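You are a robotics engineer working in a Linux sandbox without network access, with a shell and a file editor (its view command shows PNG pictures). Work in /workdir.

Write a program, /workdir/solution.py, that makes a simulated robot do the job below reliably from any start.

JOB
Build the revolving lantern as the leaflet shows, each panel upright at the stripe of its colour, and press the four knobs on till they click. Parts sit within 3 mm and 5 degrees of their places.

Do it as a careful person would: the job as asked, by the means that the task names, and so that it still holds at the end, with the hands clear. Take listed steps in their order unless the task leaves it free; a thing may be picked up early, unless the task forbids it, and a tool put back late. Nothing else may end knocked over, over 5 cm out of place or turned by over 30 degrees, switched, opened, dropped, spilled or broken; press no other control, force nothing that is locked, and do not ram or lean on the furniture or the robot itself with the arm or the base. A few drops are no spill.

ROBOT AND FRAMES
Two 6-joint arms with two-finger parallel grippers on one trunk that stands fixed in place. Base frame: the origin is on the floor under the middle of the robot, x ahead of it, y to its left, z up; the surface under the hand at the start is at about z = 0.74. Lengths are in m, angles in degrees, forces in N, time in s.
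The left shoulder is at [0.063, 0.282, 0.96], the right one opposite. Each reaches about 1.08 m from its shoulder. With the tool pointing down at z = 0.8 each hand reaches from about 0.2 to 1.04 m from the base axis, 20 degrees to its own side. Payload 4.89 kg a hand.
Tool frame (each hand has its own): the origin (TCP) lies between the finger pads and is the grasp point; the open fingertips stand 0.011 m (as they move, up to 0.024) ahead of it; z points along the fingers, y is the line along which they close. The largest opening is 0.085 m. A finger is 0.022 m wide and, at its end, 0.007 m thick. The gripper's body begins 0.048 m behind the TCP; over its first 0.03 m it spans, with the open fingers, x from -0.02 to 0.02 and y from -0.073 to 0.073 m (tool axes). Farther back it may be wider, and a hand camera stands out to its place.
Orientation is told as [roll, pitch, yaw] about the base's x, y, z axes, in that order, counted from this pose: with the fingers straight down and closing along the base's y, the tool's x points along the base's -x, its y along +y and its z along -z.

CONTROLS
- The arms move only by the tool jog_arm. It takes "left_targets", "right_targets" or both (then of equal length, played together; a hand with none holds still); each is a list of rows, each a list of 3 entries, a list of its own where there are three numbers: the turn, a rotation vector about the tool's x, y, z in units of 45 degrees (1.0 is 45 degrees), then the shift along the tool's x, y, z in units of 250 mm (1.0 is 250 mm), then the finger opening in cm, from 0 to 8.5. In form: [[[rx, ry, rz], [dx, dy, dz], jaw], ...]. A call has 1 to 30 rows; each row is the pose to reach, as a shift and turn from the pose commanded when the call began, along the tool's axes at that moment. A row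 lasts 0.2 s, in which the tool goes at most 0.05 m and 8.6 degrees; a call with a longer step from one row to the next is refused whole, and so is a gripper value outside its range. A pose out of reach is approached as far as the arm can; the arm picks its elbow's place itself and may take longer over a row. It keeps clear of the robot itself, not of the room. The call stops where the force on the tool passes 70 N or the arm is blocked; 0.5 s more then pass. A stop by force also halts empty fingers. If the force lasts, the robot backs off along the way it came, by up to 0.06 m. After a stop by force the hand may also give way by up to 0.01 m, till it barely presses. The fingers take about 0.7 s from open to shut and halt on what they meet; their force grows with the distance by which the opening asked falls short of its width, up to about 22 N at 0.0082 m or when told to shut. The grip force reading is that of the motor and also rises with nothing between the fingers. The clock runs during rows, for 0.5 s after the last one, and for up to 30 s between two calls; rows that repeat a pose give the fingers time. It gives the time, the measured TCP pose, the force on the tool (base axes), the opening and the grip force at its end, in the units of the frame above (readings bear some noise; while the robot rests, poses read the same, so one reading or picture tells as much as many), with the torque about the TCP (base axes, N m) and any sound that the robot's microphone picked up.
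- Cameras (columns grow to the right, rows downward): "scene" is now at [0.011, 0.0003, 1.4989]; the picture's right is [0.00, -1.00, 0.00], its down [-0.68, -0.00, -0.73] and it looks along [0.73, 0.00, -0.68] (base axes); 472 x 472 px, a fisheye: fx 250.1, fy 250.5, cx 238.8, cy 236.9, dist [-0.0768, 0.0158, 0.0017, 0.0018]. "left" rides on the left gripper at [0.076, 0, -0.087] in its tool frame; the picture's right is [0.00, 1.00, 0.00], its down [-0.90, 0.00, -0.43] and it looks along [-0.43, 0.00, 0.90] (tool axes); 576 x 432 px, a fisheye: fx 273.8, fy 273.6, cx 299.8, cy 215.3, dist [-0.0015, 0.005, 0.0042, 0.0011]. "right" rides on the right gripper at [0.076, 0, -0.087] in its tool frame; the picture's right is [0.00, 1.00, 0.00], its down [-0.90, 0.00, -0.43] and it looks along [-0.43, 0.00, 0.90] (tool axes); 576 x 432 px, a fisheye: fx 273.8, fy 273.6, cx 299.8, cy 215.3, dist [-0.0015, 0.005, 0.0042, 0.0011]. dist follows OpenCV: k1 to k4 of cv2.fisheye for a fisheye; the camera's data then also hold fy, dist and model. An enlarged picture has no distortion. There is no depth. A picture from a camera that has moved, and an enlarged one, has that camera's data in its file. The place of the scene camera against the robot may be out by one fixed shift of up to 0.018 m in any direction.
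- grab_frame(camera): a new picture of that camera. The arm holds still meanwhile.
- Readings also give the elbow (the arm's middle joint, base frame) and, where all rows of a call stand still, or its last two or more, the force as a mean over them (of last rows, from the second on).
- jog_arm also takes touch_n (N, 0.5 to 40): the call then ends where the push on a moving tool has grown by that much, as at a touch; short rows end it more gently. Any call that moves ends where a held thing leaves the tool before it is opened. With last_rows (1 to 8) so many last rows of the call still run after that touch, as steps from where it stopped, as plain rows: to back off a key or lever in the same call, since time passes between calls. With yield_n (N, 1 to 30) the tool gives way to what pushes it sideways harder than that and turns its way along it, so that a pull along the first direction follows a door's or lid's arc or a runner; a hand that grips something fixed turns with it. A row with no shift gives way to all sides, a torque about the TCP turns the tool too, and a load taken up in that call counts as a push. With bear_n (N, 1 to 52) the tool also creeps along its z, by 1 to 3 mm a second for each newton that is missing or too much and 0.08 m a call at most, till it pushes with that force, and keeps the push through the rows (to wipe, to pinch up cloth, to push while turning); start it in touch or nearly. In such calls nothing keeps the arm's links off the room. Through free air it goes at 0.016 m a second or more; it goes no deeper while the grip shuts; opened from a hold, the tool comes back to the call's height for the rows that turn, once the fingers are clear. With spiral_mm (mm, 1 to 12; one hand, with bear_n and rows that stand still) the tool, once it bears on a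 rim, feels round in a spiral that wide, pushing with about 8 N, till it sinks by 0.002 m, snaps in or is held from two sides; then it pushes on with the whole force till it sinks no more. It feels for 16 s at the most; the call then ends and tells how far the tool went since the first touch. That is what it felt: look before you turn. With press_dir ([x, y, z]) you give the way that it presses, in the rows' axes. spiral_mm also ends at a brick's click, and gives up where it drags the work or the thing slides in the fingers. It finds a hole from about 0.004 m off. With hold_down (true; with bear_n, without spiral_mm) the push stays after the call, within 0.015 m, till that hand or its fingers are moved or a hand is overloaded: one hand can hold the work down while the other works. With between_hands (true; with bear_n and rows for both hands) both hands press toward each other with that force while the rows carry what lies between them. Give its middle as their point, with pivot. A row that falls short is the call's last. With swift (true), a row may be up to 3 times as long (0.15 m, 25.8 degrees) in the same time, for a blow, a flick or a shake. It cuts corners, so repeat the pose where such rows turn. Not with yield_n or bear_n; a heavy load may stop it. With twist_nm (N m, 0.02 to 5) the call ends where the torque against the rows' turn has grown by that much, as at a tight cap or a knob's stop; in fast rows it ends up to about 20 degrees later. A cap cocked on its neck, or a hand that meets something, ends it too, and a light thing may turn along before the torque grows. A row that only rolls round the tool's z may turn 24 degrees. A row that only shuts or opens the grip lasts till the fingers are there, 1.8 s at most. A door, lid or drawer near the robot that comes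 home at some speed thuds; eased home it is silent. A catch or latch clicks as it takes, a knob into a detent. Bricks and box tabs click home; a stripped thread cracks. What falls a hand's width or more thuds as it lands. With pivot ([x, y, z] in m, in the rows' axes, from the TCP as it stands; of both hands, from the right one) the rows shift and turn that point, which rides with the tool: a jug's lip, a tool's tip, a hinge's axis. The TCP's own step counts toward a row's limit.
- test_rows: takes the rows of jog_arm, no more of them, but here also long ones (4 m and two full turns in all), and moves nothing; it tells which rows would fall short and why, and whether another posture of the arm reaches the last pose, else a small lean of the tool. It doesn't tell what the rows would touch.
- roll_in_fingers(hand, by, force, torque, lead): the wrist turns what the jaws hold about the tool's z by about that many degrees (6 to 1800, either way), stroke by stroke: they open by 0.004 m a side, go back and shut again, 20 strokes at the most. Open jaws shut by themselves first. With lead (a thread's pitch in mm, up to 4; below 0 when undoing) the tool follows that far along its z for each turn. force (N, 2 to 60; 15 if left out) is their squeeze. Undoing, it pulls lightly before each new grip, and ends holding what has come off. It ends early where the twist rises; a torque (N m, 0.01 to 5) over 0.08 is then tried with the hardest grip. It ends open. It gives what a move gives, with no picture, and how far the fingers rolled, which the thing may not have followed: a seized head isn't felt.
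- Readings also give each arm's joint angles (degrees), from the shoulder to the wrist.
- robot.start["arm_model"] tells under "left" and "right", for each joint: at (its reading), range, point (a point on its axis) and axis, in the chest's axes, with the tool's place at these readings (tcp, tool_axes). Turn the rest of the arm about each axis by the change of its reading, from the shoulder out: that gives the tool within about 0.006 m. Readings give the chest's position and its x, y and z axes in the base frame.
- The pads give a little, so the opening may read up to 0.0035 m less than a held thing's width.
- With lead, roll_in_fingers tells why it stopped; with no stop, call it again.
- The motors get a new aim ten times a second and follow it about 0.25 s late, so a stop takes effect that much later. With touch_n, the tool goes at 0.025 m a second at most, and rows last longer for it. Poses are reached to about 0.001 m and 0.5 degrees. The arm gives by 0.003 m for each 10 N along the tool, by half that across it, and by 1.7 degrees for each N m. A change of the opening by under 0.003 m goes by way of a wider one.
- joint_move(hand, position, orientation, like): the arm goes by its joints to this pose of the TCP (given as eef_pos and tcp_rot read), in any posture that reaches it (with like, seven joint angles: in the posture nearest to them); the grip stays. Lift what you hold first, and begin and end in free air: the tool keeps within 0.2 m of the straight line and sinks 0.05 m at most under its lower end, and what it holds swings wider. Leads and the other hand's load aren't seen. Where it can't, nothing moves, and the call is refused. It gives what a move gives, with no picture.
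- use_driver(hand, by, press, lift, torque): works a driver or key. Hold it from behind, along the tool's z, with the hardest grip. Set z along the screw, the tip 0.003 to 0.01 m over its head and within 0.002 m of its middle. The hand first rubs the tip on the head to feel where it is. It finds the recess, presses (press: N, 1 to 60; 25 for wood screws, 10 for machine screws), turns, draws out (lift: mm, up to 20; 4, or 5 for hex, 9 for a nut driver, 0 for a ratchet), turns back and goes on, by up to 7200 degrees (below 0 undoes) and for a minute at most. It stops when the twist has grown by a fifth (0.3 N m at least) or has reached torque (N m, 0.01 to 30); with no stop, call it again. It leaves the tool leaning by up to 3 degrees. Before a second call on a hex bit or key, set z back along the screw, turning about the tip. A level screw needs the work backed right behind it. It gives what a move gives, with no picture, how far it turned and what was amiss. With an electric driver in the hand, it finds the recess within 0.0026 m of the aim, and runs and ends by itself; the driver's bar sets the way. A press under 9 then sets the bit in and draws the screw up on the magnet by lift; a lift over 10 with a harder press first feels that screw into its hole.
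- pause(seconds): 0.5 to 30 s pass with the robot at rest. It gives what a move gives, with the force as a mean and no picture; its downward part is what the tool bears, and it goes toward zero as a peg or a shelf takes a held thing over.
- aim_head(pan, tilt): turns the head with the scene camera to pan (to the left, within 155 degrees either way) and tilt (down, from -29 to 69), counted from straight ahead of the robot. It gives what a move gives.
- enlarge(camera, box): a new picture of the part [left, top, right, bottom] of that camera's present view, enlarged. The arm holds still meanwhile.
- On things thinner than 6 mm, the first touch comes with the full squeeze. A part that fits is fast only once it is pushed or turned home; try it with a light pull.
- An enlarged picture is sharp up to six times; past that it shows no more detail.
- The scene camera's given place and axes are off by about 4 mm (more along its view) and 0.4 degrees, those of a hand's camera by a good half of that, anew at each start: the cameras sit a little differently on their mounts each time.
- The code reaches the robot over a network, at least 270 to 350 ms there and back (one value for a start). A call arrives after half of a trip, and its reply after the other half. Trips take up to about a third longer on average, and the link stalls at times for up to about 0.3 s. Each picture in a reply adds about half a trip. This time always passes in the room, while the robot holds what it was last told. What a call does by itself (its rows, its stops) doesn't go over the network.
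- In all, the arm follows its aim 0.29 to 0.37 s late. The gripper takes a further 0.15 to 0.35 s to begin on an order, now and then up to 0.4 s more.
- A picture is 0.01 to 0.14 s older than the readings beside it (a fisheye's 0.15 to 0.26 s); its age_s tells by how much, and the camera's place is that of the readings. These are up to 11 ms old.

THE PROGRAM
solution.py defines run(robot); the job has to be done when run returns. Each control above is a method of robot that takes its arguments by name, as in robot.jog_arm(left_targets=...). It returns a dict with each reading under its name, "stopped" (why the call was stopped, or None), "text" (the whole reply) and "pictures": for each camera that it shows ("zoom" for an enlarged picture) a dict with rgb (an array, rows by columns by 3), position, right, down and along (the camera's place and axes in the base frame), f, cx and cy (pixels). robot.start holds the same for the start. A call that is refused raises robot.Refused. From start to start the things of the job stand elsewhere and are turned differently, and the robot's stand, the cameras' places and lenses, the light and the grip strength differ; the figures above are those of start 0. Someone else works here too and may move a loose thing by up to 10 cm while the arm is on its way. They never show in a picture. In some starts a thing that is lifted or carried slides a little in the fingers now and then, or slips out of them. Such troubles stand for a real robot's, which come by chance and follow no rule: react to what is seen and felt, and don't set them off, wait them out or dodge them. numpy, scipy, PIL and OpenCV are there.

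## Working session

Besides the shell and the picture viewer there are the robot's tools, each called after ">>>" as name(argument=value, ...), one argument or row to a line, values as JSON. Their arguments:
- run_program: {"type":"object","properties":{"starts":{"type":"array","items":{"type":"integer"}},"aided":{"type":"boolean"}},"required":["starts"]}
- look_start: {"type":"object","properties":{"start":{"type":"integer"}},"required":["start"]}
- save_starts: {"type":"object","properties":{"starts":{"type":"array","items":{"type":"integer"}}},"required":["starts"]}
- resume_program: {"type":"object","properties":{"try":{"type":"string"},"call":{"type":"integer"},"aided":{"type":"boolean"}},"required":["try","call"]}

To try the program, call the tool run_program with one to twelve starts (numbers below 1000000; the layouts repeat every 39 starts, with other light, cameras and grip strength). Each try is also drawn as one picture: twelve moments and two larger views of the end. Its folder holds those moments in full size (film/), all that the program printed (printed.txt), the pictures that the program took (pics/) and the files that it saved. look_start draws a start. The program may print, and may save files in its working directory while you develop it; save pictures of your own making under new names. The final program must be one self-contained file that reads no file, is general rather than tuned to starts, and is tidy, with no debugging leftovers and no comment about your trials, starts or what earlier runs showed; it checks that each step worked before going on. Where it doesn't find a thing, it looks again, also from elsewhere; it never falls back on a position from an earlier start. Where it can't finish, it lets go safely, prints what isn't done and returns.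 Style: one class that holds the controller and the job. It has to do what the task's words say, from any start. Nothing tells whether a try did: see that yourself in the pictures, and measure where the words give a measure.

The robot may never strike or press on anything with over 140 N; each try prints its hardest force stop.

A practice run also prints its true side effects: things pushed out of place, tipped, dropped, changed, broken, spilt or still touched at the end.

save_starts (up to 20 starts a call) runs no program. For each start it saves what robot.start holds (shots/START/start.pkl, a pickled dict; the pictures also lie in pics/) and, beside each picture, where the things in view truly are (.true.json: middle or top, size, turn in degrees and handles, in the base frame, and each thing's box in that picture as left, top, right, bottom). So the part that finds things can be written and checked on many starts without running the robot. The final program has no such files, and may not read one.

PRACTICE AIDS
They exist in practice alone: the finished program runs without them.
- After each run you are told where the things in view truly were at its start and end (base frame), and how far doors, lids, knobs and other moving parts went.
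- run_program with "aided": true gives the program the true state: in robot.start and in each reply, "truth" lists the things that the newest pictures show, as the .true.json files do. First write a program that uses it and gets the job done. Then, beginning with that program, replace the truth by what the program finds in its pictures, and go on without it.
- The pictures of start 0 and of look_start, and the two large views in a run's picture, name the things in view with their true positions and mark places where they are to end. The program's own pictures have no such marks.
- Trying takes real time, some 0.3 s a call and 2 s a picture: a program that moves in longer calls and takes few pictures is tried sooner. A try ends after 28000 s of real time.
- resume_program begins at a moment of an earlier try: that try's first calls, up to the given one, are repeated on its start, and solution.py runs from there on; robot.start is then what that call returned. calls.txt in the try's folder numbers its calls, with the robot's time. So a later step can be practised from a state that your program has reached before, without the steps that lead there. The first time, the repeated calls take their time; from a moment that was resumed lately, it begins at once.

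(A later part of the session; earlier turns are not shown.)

```bash
cd /workdir; cat src/e_builder.py | sed -n 420,900p
```

```text
            tool = pose @ grip.pose
            poses = (tool, shifted(upright @ tool, rise * Z), backed(tool, STAND_OFF))
            arms = [self.posture(hand, poses[1])]
            arms += [self.posture(hand, other) for other in poses[::2]] if arms[0] else []
            if all(arms) and min(arm.reach_left for arm in arms) > 0.008:
                stretch = max(0, 1 - min(arm.reach_left for arm in arms) / 0.04)
                turn = max(abs(arm.turn) for arm in arms)
                if turn < 164:
                    yield Record(hand=hand, grip=grip, poses=poses, tightness=None,
                                 effort=grip.effort + 2 * stretch ** 2
                                 + 0.4 * (turn / 180) ** 2 + 0.5 * crossing ** 2)

    def offers(self, names, place, kit):
        """The ways within reach to bring one of the parts to a place, the easiest first."""
        period = 360 if kit.slid else SHAPES[self.things[names[0]].kind].period or 1
        hover = 0 if kit.slid else place.entry + kit.hover
        offers = []
        for hand in HANDS:
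            puts = {}
            for put in self.stances(hand, kit, self.seat(place), hover):
                puts.setdefault((put.grip.style, put.grip.yaw % period), []).append(put)
            for name in names if puts else ():
                thing = self.things[name]
                rise = 0 if kit.slid else thing.sunk + 0.012
                for take in self.stances(hand, kit, thing.pose, rise, righting(thing)):
                    take.poses = take.poses[::2]
                    offers += [
                        Record(effort=take.effort + put.effort, name=name, take=take, put=put)
                        for put in puts.get((take.grip.style, take.grip.yaw % period), ())]
        return sorted(offers, key=lambda offer: offer.effort)

    def tightness(self, stance, *checks):
        """The cost of coming close to things, for pairs of a body and its obstacles."""
        if stance.tightness is None:
            room = min(self.room(stance.hand, pose, body, obstacles)
                       for body, obstacles in checks for pose in stance.poses)
            stance.tightness = 6 * max(0, 1 - room / 0.014) ** 2 if room > 0.0015 else np.inf
        return stance.tightness

    def plan(self, names, place, kit=None):
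        """The offer that is easiest, counting how close it comes to things."""
        kit = kit or HANDLING[self.things[names[0]].kind]
        along = [other for other in self.things
                 if kit.slid and self.base(other) == self.base(names[0])]
        wide, narrow = self.body(kit.opening), self.body(kit.release)
        at_start, at_end = self.obstacles(), self.obstacles(along + names)
        best, least = None, np.inf
        for offer in self.offers(names, place, kit):
            if offer.effort >= least:
                break
            cost = offer.effort + self.tightness(offer.take, (wide, at_start), (narrow, at_end))
            if cost < least:
                cost += self.tightness(offer.put, (narrow, at_end))
            if cost < least:
                best, least = offer, cost
        if best is None and kit is HANDLING["panel"]:
            return self.plan(names, place, PINCHING)
        if best is None:
            raise RuntimeError(f"no hand can bring {names[0]} to where it belongs")
        return Record(name=best.name, hand=best.take.hand, kit=kit, grip=best.take.grip.pose,
                      place=place, turn=pose_at(yaw=best.put.grip.yaw - best.take.grip.yaw))

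    def base(self, name):
        """The thing on the table in which a thing stands, or else the thing itself."""
        return self.things[name].holder or name

    # ---------------------------------------------------------------------------------- handling

    def approach(self, plan):
        """Brings the open fingers to a thing, after a last look at it and its holder."""
        hand, thing = plan.hand, self.things[plan.name]
        self.station(OTHER[hand])
        self.move_in(hand, backed(thing.pose @ plan.grip, STAND_OFF))
        self.open_wide(hand)
        shots = self.look([hand], self.outline([self.base(plan.name), plan.name]))
        if thing.holder and not self.confirm(thing.holder, shots):
            raise RuntimeError(f"the {thing.holder} is not where it was")
        if not self.confirm(plan.name, shots, least=SURE_MATCH if thing.fall else GOOD_MATCH):
            if thing.kind in HANDLING:
                thing.fall = thing.fall or Record(pose=thing.pose, place=self.place_of(plan.name))
                thing.holder, thing.sunk = None, 0
            raise RuntimeError(f"{plan.name} is not where it was")
        self.set_jaw(hand, plan.kit.opening)
        goal = thing.pose @ plan.grip
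        self.glide(hand, backed(goal, STAND_OFF - 0.015))
        if self.feel(hand, backed(goal, 0.003), 5):
            self.glide(hand, backed(self.aim[hand], STAND_OFF))
            raise RuntimeError(f"something is in the way of {plan.name}")
        if self.feel(hand, goal, 3, 0.001):
            self.glide(hand, shifted(self.aim[hand], 0.0015 * Z))

    def grasp(self, plan):
        self.approach(plan)
        self.set_jaw(plan.hand, 0)
        if not 0.4 * plan.kit.width < self.gap(plan.hand) < plan.kit.width + 0.002:
            self.let_go(plan.hand, plan.kit.opening)
            raise RuntimeError(f"the fingers missed {plan.name}")

    def let_go(self, hand, opening):
        self.load[hand] = None
        self.set_jaw(hand, opening)
        self.feel(hand, backed(self.aim[hand], 0.035), 8)
        self.glide(hand, backed(self.aim[hand], STAND_OFF - 0.035))

    def place_of(self, name):
        """The place in which a thing stands."""
        thing = self.things[name]
        frame = self.things[thing.holder].pose if thing.holder else np.eye(4)
        return place_in(thing.holder, inverse(frame) @ righting(thing) @ thing.pose, thing.sunk)

    def pick_up(self, plan):
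        """Lifts a part straight up out of what it stands in; the plan becomes the hand's load."""
        self.grasp(plan)
        hand, thing, place = plan.hand, self.things[plan.name], self.place_of(plan.name)
        start, rise = righting(thing) @ self.tool(hand), thing.sunk + 0.012
        while rise < LIFT and self.posture(hand, shifted(start, (rise + 0.01) * Z)):
            rise += 0.01
        if thing.holder != "floor" and lean_of(place.seat) < 0.1:
            thing.home = place
        plan.in_hand, thing.holder, thing.fall = inverse(plan.grip), "hand", None
        self.load[hand] = plan
        if self.feel(hand, shifted(start, rise * Z), 15):
            self.feel(hand, start, 3)
            self.leave(plan, place)
            raise RuntimeError(f"{plan.name} does not come free")

    def look_at(self, holder, name):
        """Shots of a part and its holder from both hands, made to agree on the holder."""
        shots = self.look(HANDS, self.outline([holder or name, name]))
        if holder and not self.confirm(holder, shots):
            raise RuntimeError(f"the {holder} is not where it was")
        for shot in shots if holder else ():
            fit = self.fit(holder, [shot], (0.5, 0.5, 0, 0, 0, 0))
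            if fit.match > GOOD_MATCH:
                shot.pose = self.things[holder].pose @ inverse(fit.pose) @ shot.pose
        return shots

    def measure(self, load, place):
        """Measures a place and the part in the hand; gives the tool's pose for its seat."""
        shots = self.look_at(place.holder, load.name)
        self.check_loads()
        tool, pose = self.tool(load.hand), self.things[load.name].pose
        fit = self.fit(load.name, shots, IN_HAND, tool)
        slid = best_of(self.fit(load.name, shots, SLID, tool, shifted(pose, -drop * MM * Z))
                       for drop in SLIDES)
        fit = slid if slid.match > fit.match + 0.04 else fit
        if fit.match > GOOD_MATCH:
            load.in_hand = inverse(tool) @ fit.pose
        return self.seat(place) @ load.turn @ inverse(load.in_hand)

    def insert(self, load, place):
        """Lines the held part up over a place and feels it in; tells whether it got there."""
        hand, entry, self.clicked = load.hand, place.entry, False
        seated = self.seat(place) @ load.turn @ load.grip
        self.move_in(hand, shifted(seated, (entry + load.kit.hover) * Z))
        if place.holder == "floor":
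            self.station(OTHER[hand])
        self.feel(hand, shifted(self.measure(load, place), (entry + 0.007) * Z), 3)
        for peck in PECKS:
            seated = shifted(self.measure(load, place), np.array([*peck, 0]) * MM)
            self.glide(hand, shifted(seated, (entry + 0.003) * Z))
            self.feel(hand, shifted(seated, (entry - 0.005) * Z), 2.5, 0.001)
            entered = self.height(load.name, place) < max(entry - 0.0015, place.play)
            if entered and self.lower(load, place):
                return True
            rise = entry + 0.007 - self.height(load.name, place)
            self.feel(hand, shifted(self.aim[hand], rise * Z), 15)
        return False

    def lower(self, load, place):
        """Slides a part that has entered its place down to its seat; tells whether it got there."""
        hand, force = load.hand, 3
        while force <= load.kit.push:
            height = self.height(load.name, place)
            drop = height + 0.005 if height < 0.006 else min(height - 0.003, 0.04)
            pace = 0.001 if height < 0.006 else 0.003 if force == 3 else 0.002
            touched = self.feel(hand, shifted(self.aim[hand], -drop * Z), force, pace)
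            if self.clicked if place.kind == "knob" else self.height(load.name, place) < place.play:
                return True
            force += 1.5 if touched or height < 0.006 else 0
            sideways = np.array(self.readings[f"{hand}_ft_force"]) * (1, 1, 0)
            if np.linalg.norm(sideways) > 2:
                self.glide(hand, shifted(self.aim[hand], 0.0003 * sideways))
        return False

    def leave(self, load, place):
        """Lets go of a part that stands in a place."""
        self.things[load.name].holder, self.things[load.name].sunk = place.holder, place.entry
        self.let_go(load.hand, load.kit.release)
        self.open_wide(load.hand)

    def note_fall(self, load):
        """Opens the fingers; until it is seen again, the part is taken to be where it came from."""
        thing = self.things[load.name]
        thing.fall = Record(pose=thing.pose, place=load.place)
        thing.pose = self.seat(thing.home)
        self.leave(load, thing.home)

    def set_down(self, load):
        """Puts a part in its place outside the lantern, or else rests it on what is there."""
        if not self.insert(load, load.place):
            self.feel(load.hand, shifted(self.aim[load.hand], -0.03 * Z), 2.5, 0.002)
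            self.note_fall(load)
            raise RuntimeError(f"{load.name} could not be set down in its place")
        self.leave(load, load.place)
        self.things[load.name].pose = self.seat(load.place) @ load.turn

    def put_back(self, load):
        load.place, load.turn = self.things[load.name].home, np.eye(4)
        self.set_down(load)

    def free_spot(self, name, taken=()):
        """A roomy spot of the table near a small part, clear of things and of the solids taken."""
        start = np.r_[self.things[name].pose[:2, 3], self.table]
        spots = start + [(x, y, 0) for radius in np.arange(0, 0.3, 0.02)
                         for x, y in around(radius, 24)]
        room = distance(spots, [*self.solids(self.others(name)), *taken])
        free = (room > 0.05) & (distance(spots, self.work_area) < 0)
        if not free.any():
            raise RuntimeError(f"there is no free spot for {name}")
        cost = (np.linalg.norm(spots - start, axis=1) - 2 * np.minimum(room, 0.09)
                + 2 * np.maximum(spots[:, 0] - 0.82, 0))
        return spots[free][cost[free].argmin()]

    def search_fallen(self, name):
        """Finds how a large part that was dropped has come to rest, near where it fell."""
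        thing = self.things[name]
        form, colour = SHAPES[thing.kind], thing.colour or OWN_COLOUR[thing.kind]
        spot = np.r_[thing.fall.pose[:2, 3], self.table + 0.06]
        shots, signs = self.close_shots(hand_for(spot), spot, SEARCH_VIEWS), []
        others = self.solids(self.others(name))
        alike = self.solids(other for other in self.others(name)
                            if colour in SHAPES[self.things[other].kind].colours)
        for shot in shots:
            add_colours(shot, self.table)
            sign = np.maximum(shot.colours[colour], 0.4 - 0.4 * uncovered(shot, others, self.table))
            signs.append((sign - 0.4) * shot.open * uncovered(shot, alike, self.table))
        near = [solid for solid in others if gap_between(solid.pose, pose_at(spot)) < 0.2]
        guesses = [self.seat(thing.home or thing.fall.place), self.seat(thing.fall.place),
                   *search_space(form, shots, signs, thing.fall.pose, self.table, near, 3)]
        fits = [self.fit(name, shots, FALLEN, guess @ pose_at(form.middle), guess)
                for guess in guesses]
        for fit in fits:
            fit.match *= colour_share(form, fit.pose, shots, colour) ** 0.5
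        if best_of(fits).match < GOOD_MATCH:
            raise RuntimeError(f"{name} is not in sight")
        thing.pose, place, thing.fall = best_of(fits).pose, thing.fall.place, None
        if place.holder == "floor" and gap_between(thing.pose, self.seat(place)) < 0.008:
            thing.holder, thing.sunk = place.holder, place.entry

    def study(self, name):
        """Sees whether a small part that was dropped stands or lies, and which way."""
        thing = self.things[name]
        spot = np.r_[self.outline([name]).mean(0)[:2], self.table]
        shots = self.close_shots(hand_for(spot), spot, SEARCH_VIEWS[:3], self.outline([name]))
        guesses = [pose_at(spot)] + [lying(thing.kind, spot, yaw) for yaw in range(0, 360, 30)]
        fit = best_of(self.fit(name, shots, guess=guess) for guess in guesses)
        fit = self.fit(name, shots, guess=fit.pose)
        if fit.match < GOOD_MATCH:
            raise RuntimeError(f"{name} is not where it was")
        thing.pose = fit.pose
        if thing.kind == "candle" and lean_of(fit.pose) > 45:
            ends = [fit.pose, fit.pose @ pose_at(2 * SHAPES["candle"].middle, pitch=180)]
            thing.pose = max(ends, key=lambda pose: fit_shape(
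                SHAPES["wick"], pose, shots, (0.3, 0.3, 0, 0, 0, 0)).match)

    def plan_righting(self, name):
        """A plan that sets a lying part upright, or else lays it with its top toward the robot."""
        spot, kind = self.free_spot(name), self.things[name].kind
        ways = [(pose_at(spot + 0.006 * Z), RIGHTING[kind])]
        ways += [(lying(kind, spot, yaw), TURNING[kind]) for yaw in (180, 140, -140, 100, -100)]
        for pose, kit in ways:
            with suppress(RuntimeError):
                return self.plan([name], place_in(None, pose), kit)
        raise RuntimeError(f"no hand can set {name} upright")

    def stand_up(self, name):
        thing = self.things[name]
        for _ in range(4):
            self.study(name)
            if lean_of(thing.pose) < 45:
                thing.fall = None
                return
            load = self.plan_righting(name)
            self.pick_up(load)
            self.set_down(load)
            thing.fall = Record(pose=thing.pose, place=load.place)
        raise RuntimeError(f"{name} does not stay upright")

    def sits(self, name, place, shots):
        """Whether the shots show a part in its place."""
        thing, seat = self.things[name], self.seat(place)
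        if not self.confirm(name, shots, SEATED):
            return False
        thing.pose[2, 3] = max(thing.pose[2, 3], seat[2, 3])
        period = SHAPES[thing.kind].period
        twist = wrap(yaw_of(thing.pose) - yaw_of(seat), period) if period else 0
        return gap_between(thing.pose, seat) < 0.0025 and max(lean_of(thing.pose), abs(twist)) < 4

    # ------------------------------------------------------------------- bringing things in reach

    def in_the_way(self, name, shift):
        """The things that something would run into or hem in if it were slid by a shift."""
        outline = self.outline([name, *self.contents(name)])
        outline = outline[outline[:, 2] < self.table + 0.04]
        steps = np.linspace(0, 1, int(np.linalg.norm(shift) / 0.01) + 2)
        swept = np.concatenate([outline + share * shift for share in steps])
        return [other for other, thing in self.things.items() if other != name and not thing.holder
                and clearance(swept, self.solids([other])) + 0.001
                < clearance(outline, self.solids([other]), 0.036 if thing.kind in SMALL else 0.007)]

    def best_shift(self, name, effort):
        """The shift toward the robot that best trades its length against the effort after it."""
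        start = self.things[name].pose
        best, least = np.zeros(3), min(effort(), 20)
        for length, bearing in product(np.arange(0.01, 0.16, 0.01), (0, 8, -8, 15, -15)):
            shift = -length * (start @ pose_at(yaw=bearing))[:3, 0]
            cost = 0.3 + length / 0.05 + abs(bearing) / 30
            if cost < least:
                cost += sum(0.7 if self.things[other].kind in SMALL else np.inf
                            for other in self.in_the_way(name, shift))
            if cost < least:
                self.relocate(name, shifted(start, shift))
                least, best = min((least, best), (cost + effort(), shift), key=lambda pair: pair[0])
                self.relocate(name, start)
        return best

    def set_aside(self, name, slider, shift):
        """Moves a small part out of the way of a thing that will slide by a shift."""
        taken = [solid for share in (0.5, 1)
                 for solid in placed(pose_at(share * shift), self.solids([slider]))]
        load = self.plan([name], place_in(None, pose_at(self.free_spot(name, taken))))
        self.pick_up(load)
        self.set_down(load)

    def slide(self, name, plan, shift, slack=0.0):
        """Slides the floor or the rack along the table, and notes how far it went."""
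        hand, start = plan.hand, self.things[name].pose
        begin = self.tool(hand)
        self.feel(hand, shifted(self.aim[hand], shift + slack * unit(shift)), 35, 0.003)
        went = (self.tool(hand) - begin)[:3, 3] * (1, 1, 0)
        self.relocate(name, shifted(start, went - slack * unit(shift)))
        if slack:
            self.glide(hand, shifted(self.aim[hand], -slack * unit(shift)))
        self.let_go(hand, plan.kit.opening)
        self.open_wide(hand)
        found = self.confirm(name, self.look([hand], self.outline([name])), DRAGGED)
        self.drawn[name] = self.drawn.get(name, 0) + (self.things[name].pose - start)[:3, 3]
        if not found or gap_between(self.things[name].pose, shifted(start, shift)) > 0.012:
            raise RuntimeError(f"the {name} did not slide as far as it should")

    def draw_nearer(self, name, handle, effort):
        """Draws the floor or the rack toward the robot by a handle, if that is of use."""
        self.put_in_order()
        shift = self.best_shift(name, effort)
        if not shift.any():
            return
        for other in self.in_the_way(name, shift):
            self.set_aside(other, name, shift)
        goal = place_in(None, shifted(self.things[handle].pose, shift))
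        plan = self.plan([handle], goal, DRAWING[name])
        self.grasp(plan)
        self.slide(name, plan, shift)

    def ease(self, name, pose, rise):
        """The effort of the easiest grip on a part at a pose, for the hand on the part's side."""
        thing = self.things[name]
        stances = self.stances(hand_for(thing.pose[:3, 3]), HANDLING[thing.kind], pose, rise)
        return min((stance.effort for stance in stances), default=np.inf)

    def bring_rack_in_reach(self):
        panels = sorted(self.contents("rack"), key=lambda name: self.things[name].pose[0, 3])
        self.draw_nearer("rack", panels[0], lambda: 2 * self.ease(
            panels[-1], self.things[panels[-1]].pose, LIFT))

    def bring_floor_in_reach(self):
        self.draw_nearer("floor", "floor", lambda: 2 * max(
            self.ease(self.parts_for(place)[0], self.seat(place),
                      place.entry + HANDLING[place.kind].hover) for place in FARTHEST_PLACES))

    def shove_back(self, name):
        """Returns the floor or the rack to where it stood before it was drawn nearer."""
        if np.linalg.norm(self.drawn[name]) > 0.025:
            goal = place_in(None, shifted(self.things[name].pose, -self.drawn[name]))
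            plan = self.plan([name], goal, SHOVING[name])
            self.approach(plan)
            self.slide(name, plan, -self.drawn[name], SHOVE_GAP * MM)

    # ----------------------------------------------------------------------------------- the job

    def take_stock(self):
        """Finds all things. The leaflet stands behind the floor, and the table runs across."""
        floor = self.things["floor"].pose
        self.fixtures = placed(floor, [block((240, 400), 280, (0, 340))])
        self.work_area = placed(floor, [block((-180, 100), 560, 10)])
        missing = self.survey()
        if missing:
            raise RuntimeError(f"not in sight: {', '.join(missing)}")

    def empty_hands(self, but_for=None):
        for load in self.load.values():
            if load and load.place is not but_for:
                self.put_back(load)

    def put_in_order(self, place=None):
        """Puts back what is held and not meant for the place, and sees to what has fallen."""
        self.empty_hands(place)
        for name, thing in self.things.items():
            if thing.fall and not thing.holder and not any(self.load.values()):
                (self.stand_up if thing.kind in SMALL else self.search_fallen)(name)

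    def check_in(self, name, place):
        """Counts a part as built in if it is seen to sit in its place, or was heard to click."""
        if self.sits(name, place, self.look_at("floor", name)) or self.clicked:
            self.built[place.title], self.things[name].fall, self.clicked = name, None, False
        return place.title in self.built

    def mount(self, place):
        """Brings a part to its place in the lantern and makes sure that it sits there."""
        self.put_in_order(place)
        names = self.parts_for(place)
        left_in = [name for name in names if self.things[name].holder == "floor"]
        if left_in:
            for hand in HANDS:
                self.station(hand)
            if self.check_in(left_in[0], place):
                return
        load = self.load["left"] or self.load["right"]
        if not load:
            load = self.plan(left_in or names, place)
            self.pick_up(load)
        if not self.insert(load, place):
            self.put_back(load)
            raise RuntimeError(f"{load.name} does not go into its place")
        self.leave(load, place)
        if not self.check_in(load.name, place):
            raise RuntimeError(f"{load.name} does not sit in its place")

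    def attempt(self, step, *arguments):
        """Tries a step a few times, and looks over the whole table after each setback."""
        for count in range(ATTEMPTS):
            try:
                if count:
                    self.survey()
                return step(*arguments)
            except (RuntimeError, ValueError, self.robot.Refused) as setback:
                print(f"Setback: {setback}.")
                self.setbacks += 1
        raise RuntimeError(f"the step '{step.__name__.replace('_', ' ')}' failed again and again")

    def build(self):
        for step in (self.calibrate, self.take_stock, self.bring_rack_in_reach,
                     self.bring_floor_in_reach):
            self.attempt(step)
        for place in LEAFLET_STEPS:
            self.attempt(self.mount, place)

    def tidy_up(self):
        """Sets down what is held, returns what was drawn nearer and takes the hands away."""
        steps = [(self.empty_hands,)] + [(self.shove_back, name) for name in list(self.drawn)[::-1]]
        for step in steps + [(self.park, hand) for hand in HANDS]:
            try:
                self.attempt(*step)
            except RuntimeError as trouble:
                print(f"Not done: {trouble}.")

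    def do_job(self):
        try:
            self.build()
        except RuntimeError as trouble:
            print(f"Giving up: {trouble}.")
        self.tidy_up()
        missing = [place.title for place in LEAFLET_STEPS if place.title not in self.built]
        print(f"Not built in: {', '.join(missing)}." if missing else "The lantern is built.")


def run(robot):
    LanternBuilder(robot).do_job()
```

```bash
cd /workdir; cat src/a_geom.py src/b_shapes.py
```

```text
"""Builds the revolving lantern with a two-armed robot.

The hand cameras are first calibrated on the lantern's floor. Then each part is found by its
colour, measured by fitting its edges, picked up, measured again in the hand, put in by touch and
checked in its place. Lengths are in metres and angles in degrees; the tables of shapes are in
millimetres. A pose is a 4 x 4 matrix.
"""
from contextlib import suppress
from itertools import permutations, product
from types import SimpleNamespace as Record

import cv2
import numpy as np
from scipy.optimize import least_squares
from scipy.sparse.csgraph import dijkstra
from scipy.spatial.distance import cdist
from scipy.spatial.transform import Rotation

MM = 0.001
Z = np.array([0.0, 0.0, 1.0])
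HANDS = ("left", "right")
OTHER = {"left": "right", "right": "left"}
SIDE = {"left": 1, "right": -1}


# ---------------------------------------------------------------------------------------- poses

def pose_at(position=(0, 0, 0), yaw=0.0, pitch=0.0, roll=0.0):
    pose = np.eye(4)
    pose[:3, :3] = Rotation.from_euler("xyz", [roll, pitch, yaw], degrees=True).as_matrix()
    pose[:3, 3] = position
    return pose


def tool_at(position, yaw=0.0, pitch=0.0, roll=0.0):
    """The tool's pose for angles as the robot tells them: all zero is fingers down."""
    return pose_at(position, yaw, pitch, roll) @ np.diag([-1.0, 1.0, -1.0, 1.0])


def tool_angles(pose):
    """Yaw, pitch and roll of a tool's pose."""
    return Rotation.from_matrix(pose[:3, :3] * [-1, 1, -1]).as_euler("xyz", degrees=True)[::-1]


def nudge(step):
    """The pose for a shift and a rotation vector in radians; also for a stack of them."""
    step = np.asarray(step, float)
    pose = np.zeros(step.shape[:-1] + (4, 4))
    pose[..., :3, :3] = Rotation.from_rotvec(step[..., 3:]).as_matrix()
    pose[..., :3, 3] = step[..., :3]
    pose[..., 3, 3] = 1
    return pose


def shifted(pose, shift):
    moved = pose.copy()
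    moved[:3, 3] += shift
    return moved


def backed(pose, length):
    """A tool's pose, drawn back along its fingers."""
    return shifted(pose, -length * pose[:3, 2])


def between(first, second, share):
    turn = Rotation.from_matrix(first[:3, :3].T @ second[:3, :3]).as_rotvec()
    return shifted(first @ nudge([0, 0, 0, *share * turn]), share * (second - first)[:3, 3])


def inverse(pose):
    return np.linalg.inv(pose)


def carry(pose, points):
    """Points of a frame, told in the frame in which its pose is given."""
    return np.asarray(points) @ pose[:3, :3].T + pose[:3, 3]


def unit(vectors):
    return vectors / np.maximum(np.linalg.norm(vectors, axis=-1, keepdims=True), 1e-12)


def wrap(angle, period=360.0):
    return (angle + period / 2) % period - period / 2


def yaw_of(pose):
    return np.degrees(np.arctan2(pose[1, 0], pose[0, 0]))


def lean_of(pose):
    return np.degrees(np.arccos(np.clip(pose[2, 2], -1, 1)))


def turn_between(first, second):
    return np.degrees(Rotation.from_matrix(first[:3, :3].T @ second[:3, :3]).magnitude())


def gap_between(first, second):
    return np.linalg.norm(first[:3, 3] - second[:3, 3])


# --------------------------------------------------------------------------------------- solids
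# A solid is a box, or a cylinder along its z, given by its pose and its half sizes.

def block(x, y, z, is_round=False):
    """A solid from its three ranges in millimetres; a single number n stands for (-n, n)."""
    low, high = np.array([(-r, r) if np.isscalar(r) else r for r in (x, y, z)], float).T * MM
    return Record(pose=pose_at((low + high) / 2), half=abs(high - low) / 2, is_round=is_round)


def rod(radius, z):
    return block(radius, radius, z, is_round=True)


def placed(pose, solids):
    return [Record(pose=pose @ s.pose, half=s.half, is_round=s.is_round) for s in solids]


def skeleton(solids, spacing=0.008):
    """Points along the edges of solids."""
    points = [np.zeros((0, 3))]
    for solid in solids:
        ticks = [np.linspace(-h, h, int(2 * h / spacing) + 2) for h in solid.half]
        if solid.is_round:
            angles = np.linspace(0, 2 * np.pi, 4 + int(4 * solid.half[0] / spacing), False)
            own = [(solid.half[0] * np.cos(a), solid.half[0] * np.sin(a), z)
                   for k, a in enumerate(angles)
                   for z in (ticks[2][[0, -1]] if k % 3 else ticks[2])]
        else:
            ends = [t[[0, -1]] for t in ticks]
            own = [p for k in range(3) for p in product(*ends[:k], ticks[k], *ends[k + 1:])]
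        points.append(carry(solid.pose, own))
    return np.concatenate(points)


def distance(points, solids):
    """For each point the distance to the nearest solid; below zero inside one."""
    nearest = np.full(len(points), np.inf)
    for solid in solids:
        local = (points - solid.pose[:3, 3]) @ solid.pose[:3, :3]
        out = abs(local) - solid.half
        if solid.is_round:
            out[:, 0] = np.hypot(local[:, 0], local[:, 1]) - solid.half[0]
            out[:, 1] = -np.inf
        outside = np.sqrt((np.maximum(out, 0) ** 2).sum(1))
        nearest = np.minimum(nearest, outside + np.minimum(out.max(1), 0))
    return nearest


def clearance(points, solids, enough=0.06):
    """The least distance between points and solids, counted up to what is enough."""
    sizes = np.linalg.norm([solid.half for solid in solids], axis=1)
    bounds = cdist([solid.pose[:3, 3] for solid in solids], points) - sizes[:, None]
    for k in np.argsort(bounds.min(1)):
        near = bounds[k] < enough
        if not near.any():
            break
        enough = min(enough, distance(points[near], solids[k:k + 1]).min())
    return enough


def hidden(points, eye, solids, margin=0.0):
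    """Which points lie behind a solid, grown by the margin, as seen from the eye."""
    behind = np.zeros(len(points), bool)
    for solid in solids:
        start = (eye - solid.pose[:3, 3]) @ solid.pose[:3, :3]
        ray = (points - eye) @ solid.pose[:3, :3] + 1e-12
        half = solid.half + margin
        near, far = (-half - start) / ray, (half - start) / ray
        enter, leave = np.minimum(near, far).max(1), np.maximum(near, far).min(1)
        if solid.is_round:
            square = (ray[:, :2] ** 2).sum(1)
            middle = -(ray[:, :2] @ start[:2]) / square
            chord = middle ** 2 - (start[:2] @ start[:2] - half[0] ** 2) / square
            chord = np.sqrt(np.maximum(chord, 0))
            enter, leave = np.maximum(enter, middle - chord), np.minimum(leave, middle + chord)
        behind |= (enter < leave) & (enter < 1) & (enter > 0)
    return behind


# ---------------------------------------------------------------------------------------- robot

UPPER_ARM, FOREARM, WRIST_OFFSET, WRIST_LINK, TOOL_LENGTH = 0.425, 0.392, 0.134, 0.1, 0.242
WIDE_OPEN = 0.085
CAMERA_MOUNT = np.array([[0, -0.9028, -0.43, 0.076], [1, 0, 0, 0],
                         [0, -0.43, 0.9028, -0.087], [0, 0, 0, 1]])


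def fingertip(opening):
    """How far the fingertips stand ahead of the TCP."""
    swing = (opening / 2 - 0.0055) / 0.0573
    return 0.0243 - 0.0573 * (1 - np.sqrt(1 - swing ** 2))


def gripper_solids(opening):
    """The gripper in the tool's frame: first the fingers' ends, last the camera and its mount."""
    half, tip = opening / 2 / MM, fingertip(opening) / MM
    finger = [(11, 0, 8, tip - 38, tip), (10, 8, 15, tip - 42, tip - 6),
              (14, 1, 33, tip - 58, tip - 38), (18, 1, 45 - half / 4, tip - 72, tip - 52)]
    solids = [block(x, (side * (half + inner), side * (half + outer)), (back, front))
              for x, inner, outer, back, front in finger for side in (1, -1)]
    return solids + [block(20, 65 + half / 4, (-95, -47)), rod(39, (-290, -93)),
                     block((62, 100), 16, (-116, -78)), block((35, 70), 6, (-125, -98)),
                     block((-55, -28), 17, (-121, -78))]


def arm_posture(shoulder, side, pose):
    """How an arm with its elbow up holds the tool at a pose, or None if it cannot.

    Gives the arm's heading, the wrist's turn, the reach that is left and the line of the links.
    """
    wrist = pose[:3, 3] - TOOL_LENGTH * pose[:3, 2]
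    out = (wrist - shoulder)[:2]
    if np.hypot(*out) < 0.28:
        return None
    heading = np.arctan2(out[1], out[0]) + side * np.arcsin(WRIST_OFFSET / np.hypot(*out))
    ahead = np.array([np.cos(heading), np.sin(heading), 0])
    across = np.array([ahead[1], -ahead[0], 0])
    link = np.cross(across, pose[:3, 2])
    if np.linalg.norm(link) < 0.35:
        return None
    link, inward = unit(link), side * across
    forearm_end = wrist - WRIST_LINK * link - WRIST_OFFSET * inward
    span = np.linalg.norm(forearm_end - shoulder)
    turn = np.degrees(np.arctan2(-pose[:3, 1] @ link, -pose[:3, 0] @ link))
    if span > UPPER_ARM + FOREARM - 0.003 or abs(turn) > 170:
        return None
    line = (forearm_end - shoulder) / span
    along = (UPPER_ARM ** 2 - FOREARM ** 2 + span ** 2) / (2 * span)
    elbow = shoulder + along * line + np.sqrt(UPPER_ARM ** 2 - along ** 2) * np.cross(across, line)
    links = [shoulder + WRIST_OFFSET * inward, elbow + WRIST_OFFSET * inward, elbow, forearm_end,
             forearm_end + WRIST_OFFSET * inward, wrist]
    return Record(heading=np.degrees(heading), turn=turn, reach_left=UPPER_ARM + FOREARM - span,
                  links=np.concatenate([np.linspace(a, b, 6) for a, b in zip(links, links[1:])]))


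# ---------------------------------------------------------------------------------------- edges
# An edge point is a row: place, direction, the normals of its two faces, and its sort.

CREASE, SMOOTH, MARK, WHITE_LINE = range(4)


def line(start, end, first, second, sort=CREASE):
    start, end = np.array(start, float) * MM, np.array(end, float) * MM
    count = int(np.clip(np.linalg.norm(end - start) / 0.002, 3, 20))
    return [np.r_[start + (end - start) * t, unit(end - start), first, second, sort]
            for t in (np.arange(count) + 0.75) / (count + 0.5)]


def rectangle(x, y):
    """Its corners, anticlockwise; a single number n stands for the range (-n, n)."""
    (x0, x1), (y0, y1) = [(-r, r) if np.isscalar(r) else r for r in (x, y)]
    return [(x0, y0), (x1, y0), (x1, y1), (x0, y1)]


def quarter_turned(corners, quarters):
    return [tuple(carry(pose_at(yaw=90 * quarters), (x, y, 0))[:2]) for x, y in corners]


def sides(corners):
    return list(zip(corners, corners[1:] + corners[:1]))


def prism(corners, bottom, top):
    """The edges of an upright prism; its body lies to the left of the way round its corners."""
    walls = [unit(np.array([b[1] - a[1], a[0] - b[0], 0.0])) for a, b in sides(corners)]
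    rows = []
    for k, (a, b) in enumerate(sides(corners)):
        rows += line((*a, bottom), (*a, top), walls[k - 1], walls[k])
        rows += line((*a, top), (*b, top), walls[k], Z)
        rows += line((*a, bottom), (*b, bottom), walls[k], -Z)
    return rows


def marking(corners, height, sort=MARK):
    """An outline on a level face; a white line has its white to the left of the way round."""
    return [row for a, b in sides(corners) for row in line((*a, height), (*b, height), Z, Z, sort)]


def ring(radius, height, middle=(0, 0), below=(0, 1), above=(0, 1), sort=MARK):
    """A level circle; the normals of its faces are given as (outward, upward)."""
    rows = []
    for angle in np.linspace(0, 2 * np.pi, int(np.clip(4 * radius, 12, 72)), False):
        out = np.array([np.cos(angle), np.sin(angle), 0])
        rows.append(np.r_[(radius * out + (*middle, height)) * MM, np.cross(Z, out),
                          below[0] * out + below[1] * Z, above[0] * out + above[1] * Z, sort])
    return rows


def slopes(profile):
    """The normals, as (outward, upward), along a profile of (radius, height) from the bottom."""
    return [unit(np.array([b[1] - a[1], a[0] - b[0]], float)) for a, b in zip(profile, profile[1:])]


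def rims(profile):
    normals = slopes(profile)
    return [row for corner, below, above in zip(profile[1:], normals, normals[1:])
            for row in ring(*corner, (0, 0), below, above,
                            SMOOTH if below @ above > 0.6 else CREASE)]


def flanks(profile, eye):
    """The straight pieces of a turned body's outline, as seen from the eye."""
    rows = []
    for (a, b), (out, up) in zip(zip(profile, profile[1:]), slopes(profile)):
        cosine = (a[0] * MM * out - up * (eye[2] - a[1] * MM)) / (out * np.hypot(*eye[:2]) + 1e-9)
        for side in (1, -1) if abs(cosine) < 1 else ():
            angle = np.arctan2(eye[1], eye[0]) + side * np.arccos(cosine)
            ray = np.array([np.cos(angle), np.sin(angle), 0])
            normal, toward = out * ray + up * Z, 0.05 * unit(eye)
            rows += line(a[0] * ray + a[1] * Z, b[0] * ray + b[1] * Z,
                         normal + toward, normal - toward, SMOOTH)
    return rows


# --------------------------------------------------------------------------------------- shapes
# Each shape stands on its z = 0. Probes are places (x, y, z) with the colour that shows there.

FLOOR_TOP, CORNER, TENON, POST_TOP, PIN_TOP = 30, 65, 20, 151, 170
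CANDLE_HOLE = (0, -23)
STRIPES = ("green", "blue", "red", "yellow")
CORNERS = rectangle(CORNER, CORNER)
POST_SLOTS = (-78, -26, 26, 78)
PANEL_SLOTS = (-63, -21, 21, 63)


def shape(solids, edges=(), profiles=(), probes=(), period=None):
    """A turned shape has no period; another looks the same after a turn by its period."""
    edges = list(edges) + [row for profile in profiles for row in rims(profile)]
    points = skeleton(solids)
    return Record(solids=solids, edges=np.array(edges), profiles=profiles, probes=probes,
                  colours={probe[3] for probe in probes}, period=period, skeleton=points,
                  middle=points.mean(0) * Z)


def probes(colour, height, places):
    return [(x, y, height, colour) for x, y in places]


def around(radius, count=8):
    angles = np.linspace(0, 2 * np.pi, count, False)
    return [(radius * np.cos(angle), radius * np.sin(angle)) for angle in angles]


def floor_shape():
    edges = prism(rectangle(90, 90), 0, FLOOR_TOP) + ring(13.3, FLOOR_TOP, CANDLE_HOLE)
    marks = probes("red", FLOOR_TOP, rectangle(45, 45) + rectangle(80, 80))
    for k, colour in enumerate(STRIPES):
        socket = rectangle(*[(CORNER - 6.7, CORNER + 6.7)] * 2)
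        edges += marking(quarter_turned(socket, k), FLOOR_TOP)
        edges += marking(quarter_turned(rectangle((72, 87), 50), k), FLOOR_TOP, WHITE_LINE)
        edges += marking(quarter_turned(rectangle((74, 85), 48)[::-1], k), FLOOR_TOP, WHITE_LINE)
        marks += probes(colour, FLOOR_TOP, quarter_turned(product([79.5], (-42, -20, 20, 42)), k))
    return shape([block(90, 90, (0, FLOOR_TOP)), rod(1.6, (FLOOR_TOP, 137))], edges,
                 probes=marks, period=360)


def post_shape():
    """The grooves face +x and +y."""
    section = [(-9, -9), (9, -9), (9, -2.8), (3, -2.8), (3, 2.8), (9, 2.8), (9, 9), (2.8, 9),
               (2.8, 3), (-2.8, 3), (-2.8, 9), (-9, 9)]
    pin = [(2.7, POST_TOP), (2.7, PIN_TOP - 3.5), (1.2, PIN_TOP), (0, PIN_TOP)]
    return shape([block(9, 9, (TENON, POST_TOP)), block(6, 6, (0, TENON)),
                  rod(2.7, (POST_TOP, PIN_TOP))],
                 prism(section, TENON, POST_TOP) + prism(rectangle(5.8, 5.8), 0, TENON),
                 [pin], period=360)


def frame_shape():
    edges = prism(rectangle(79, 79), 0, 9) + prism(rectangle(51, 51)[::-1], 0, 9)
    edges += [row for corner in CORNERS for row in ring(3.8, 9, corner)]
    bars = [block((51, 79), 79, (0, 9)), block((-79, -51), 79, (0, 9)),
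            block(51, (51, 79), (0, 9)), block(51, (-79, -51), (0, 9))]
    marks, on_bar = [], [(56, 0), (74, 0), (65, 35), (65, -35), (74, 74)]
    for k in range(4):
        marks += probes("red", 9, quarter_turned(on_bar, k))
        marks += probes("table", 0, quarter_turned([(35, 35), (92, 45), (92, -45)], k))
    return shape(bars, edges, probes=marks, period=90)


def holder_shape(x, y, height, marks):
    """A wooden block with bare table round it."""
    marks = marks + probes("wood", height, rectangle(x - 5, y - 5) + [(0, y - 5), (0, 5 - y)])
    marks += probes("table", 0, rectangle(x + 14, y + 14))
    return shape([block(x, y, (0, height))], prism(rectangle(x, y), 0, height),
                 probes=marks, period=180)


KNOB_PROFILE = [(0, 0), (9.2, 0), (9.5, 3), (9.5, 10), (7.4, 16), (3.4, 20), (0, 24)]
SHAPES = {
    "floor": floor_shape(),
    "post": post_shape(),
    "frame": frame_shape(),
    "panel": shape([block(2, 61, (0, 130))], prism(rectangle(2, 61), 0, 130), period=180),
    "candle": shape([rod(12, (0, 37))], profiles=[[(0, 0), (12, 0), (12, 37), (0, 37)]],
                    probes=probes("wax", 20, around(5, 4)) + probes("wax", 37, around(7, 6))
                    + probes("bare", 19, around(28))),
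    "wick": shape([rod(12, (0, 37))], profiles=[[(0.6, z), (0.6, z + 1)] for z in range(38, 42)]),
    "drum": shape([rod(41.5, (0, 70)), rod(7, (70, 89))],
                  profiles=[[(0, 0), (41.5, 0), (41.5, 70), (0, 70)], [(7, 72), (7, 89), (0, 89)]],
                  probes=probes("yellow", 68, around(18, 7) + around(30, 11))
                  + probes("other", 68, around(50))),
    "knob": shape([rod(9.4, (0, 12)), rod(5, (12, 21))], profiles=[KNOB_PROFILE],
                  probes=probes("yellow", 10, around(4, 4)) + probes("table", 0, around(27))),
    "post block": holder_shape(30, 105, 30, probes(
        "wood", 30, product((-22, 22), (-52, 0, 52))) + probes(
        "table", 0, product((-44, 44), (-52, 0, 52)))),
    "rack": holder_shape(85, 75, 26, probes(
        "paint", 134, product(PANEL_SLOTS, (-50, 0, 50))) + probes(
        "wood", 26, product((-42, 42), (-69, 69)))),
}
```

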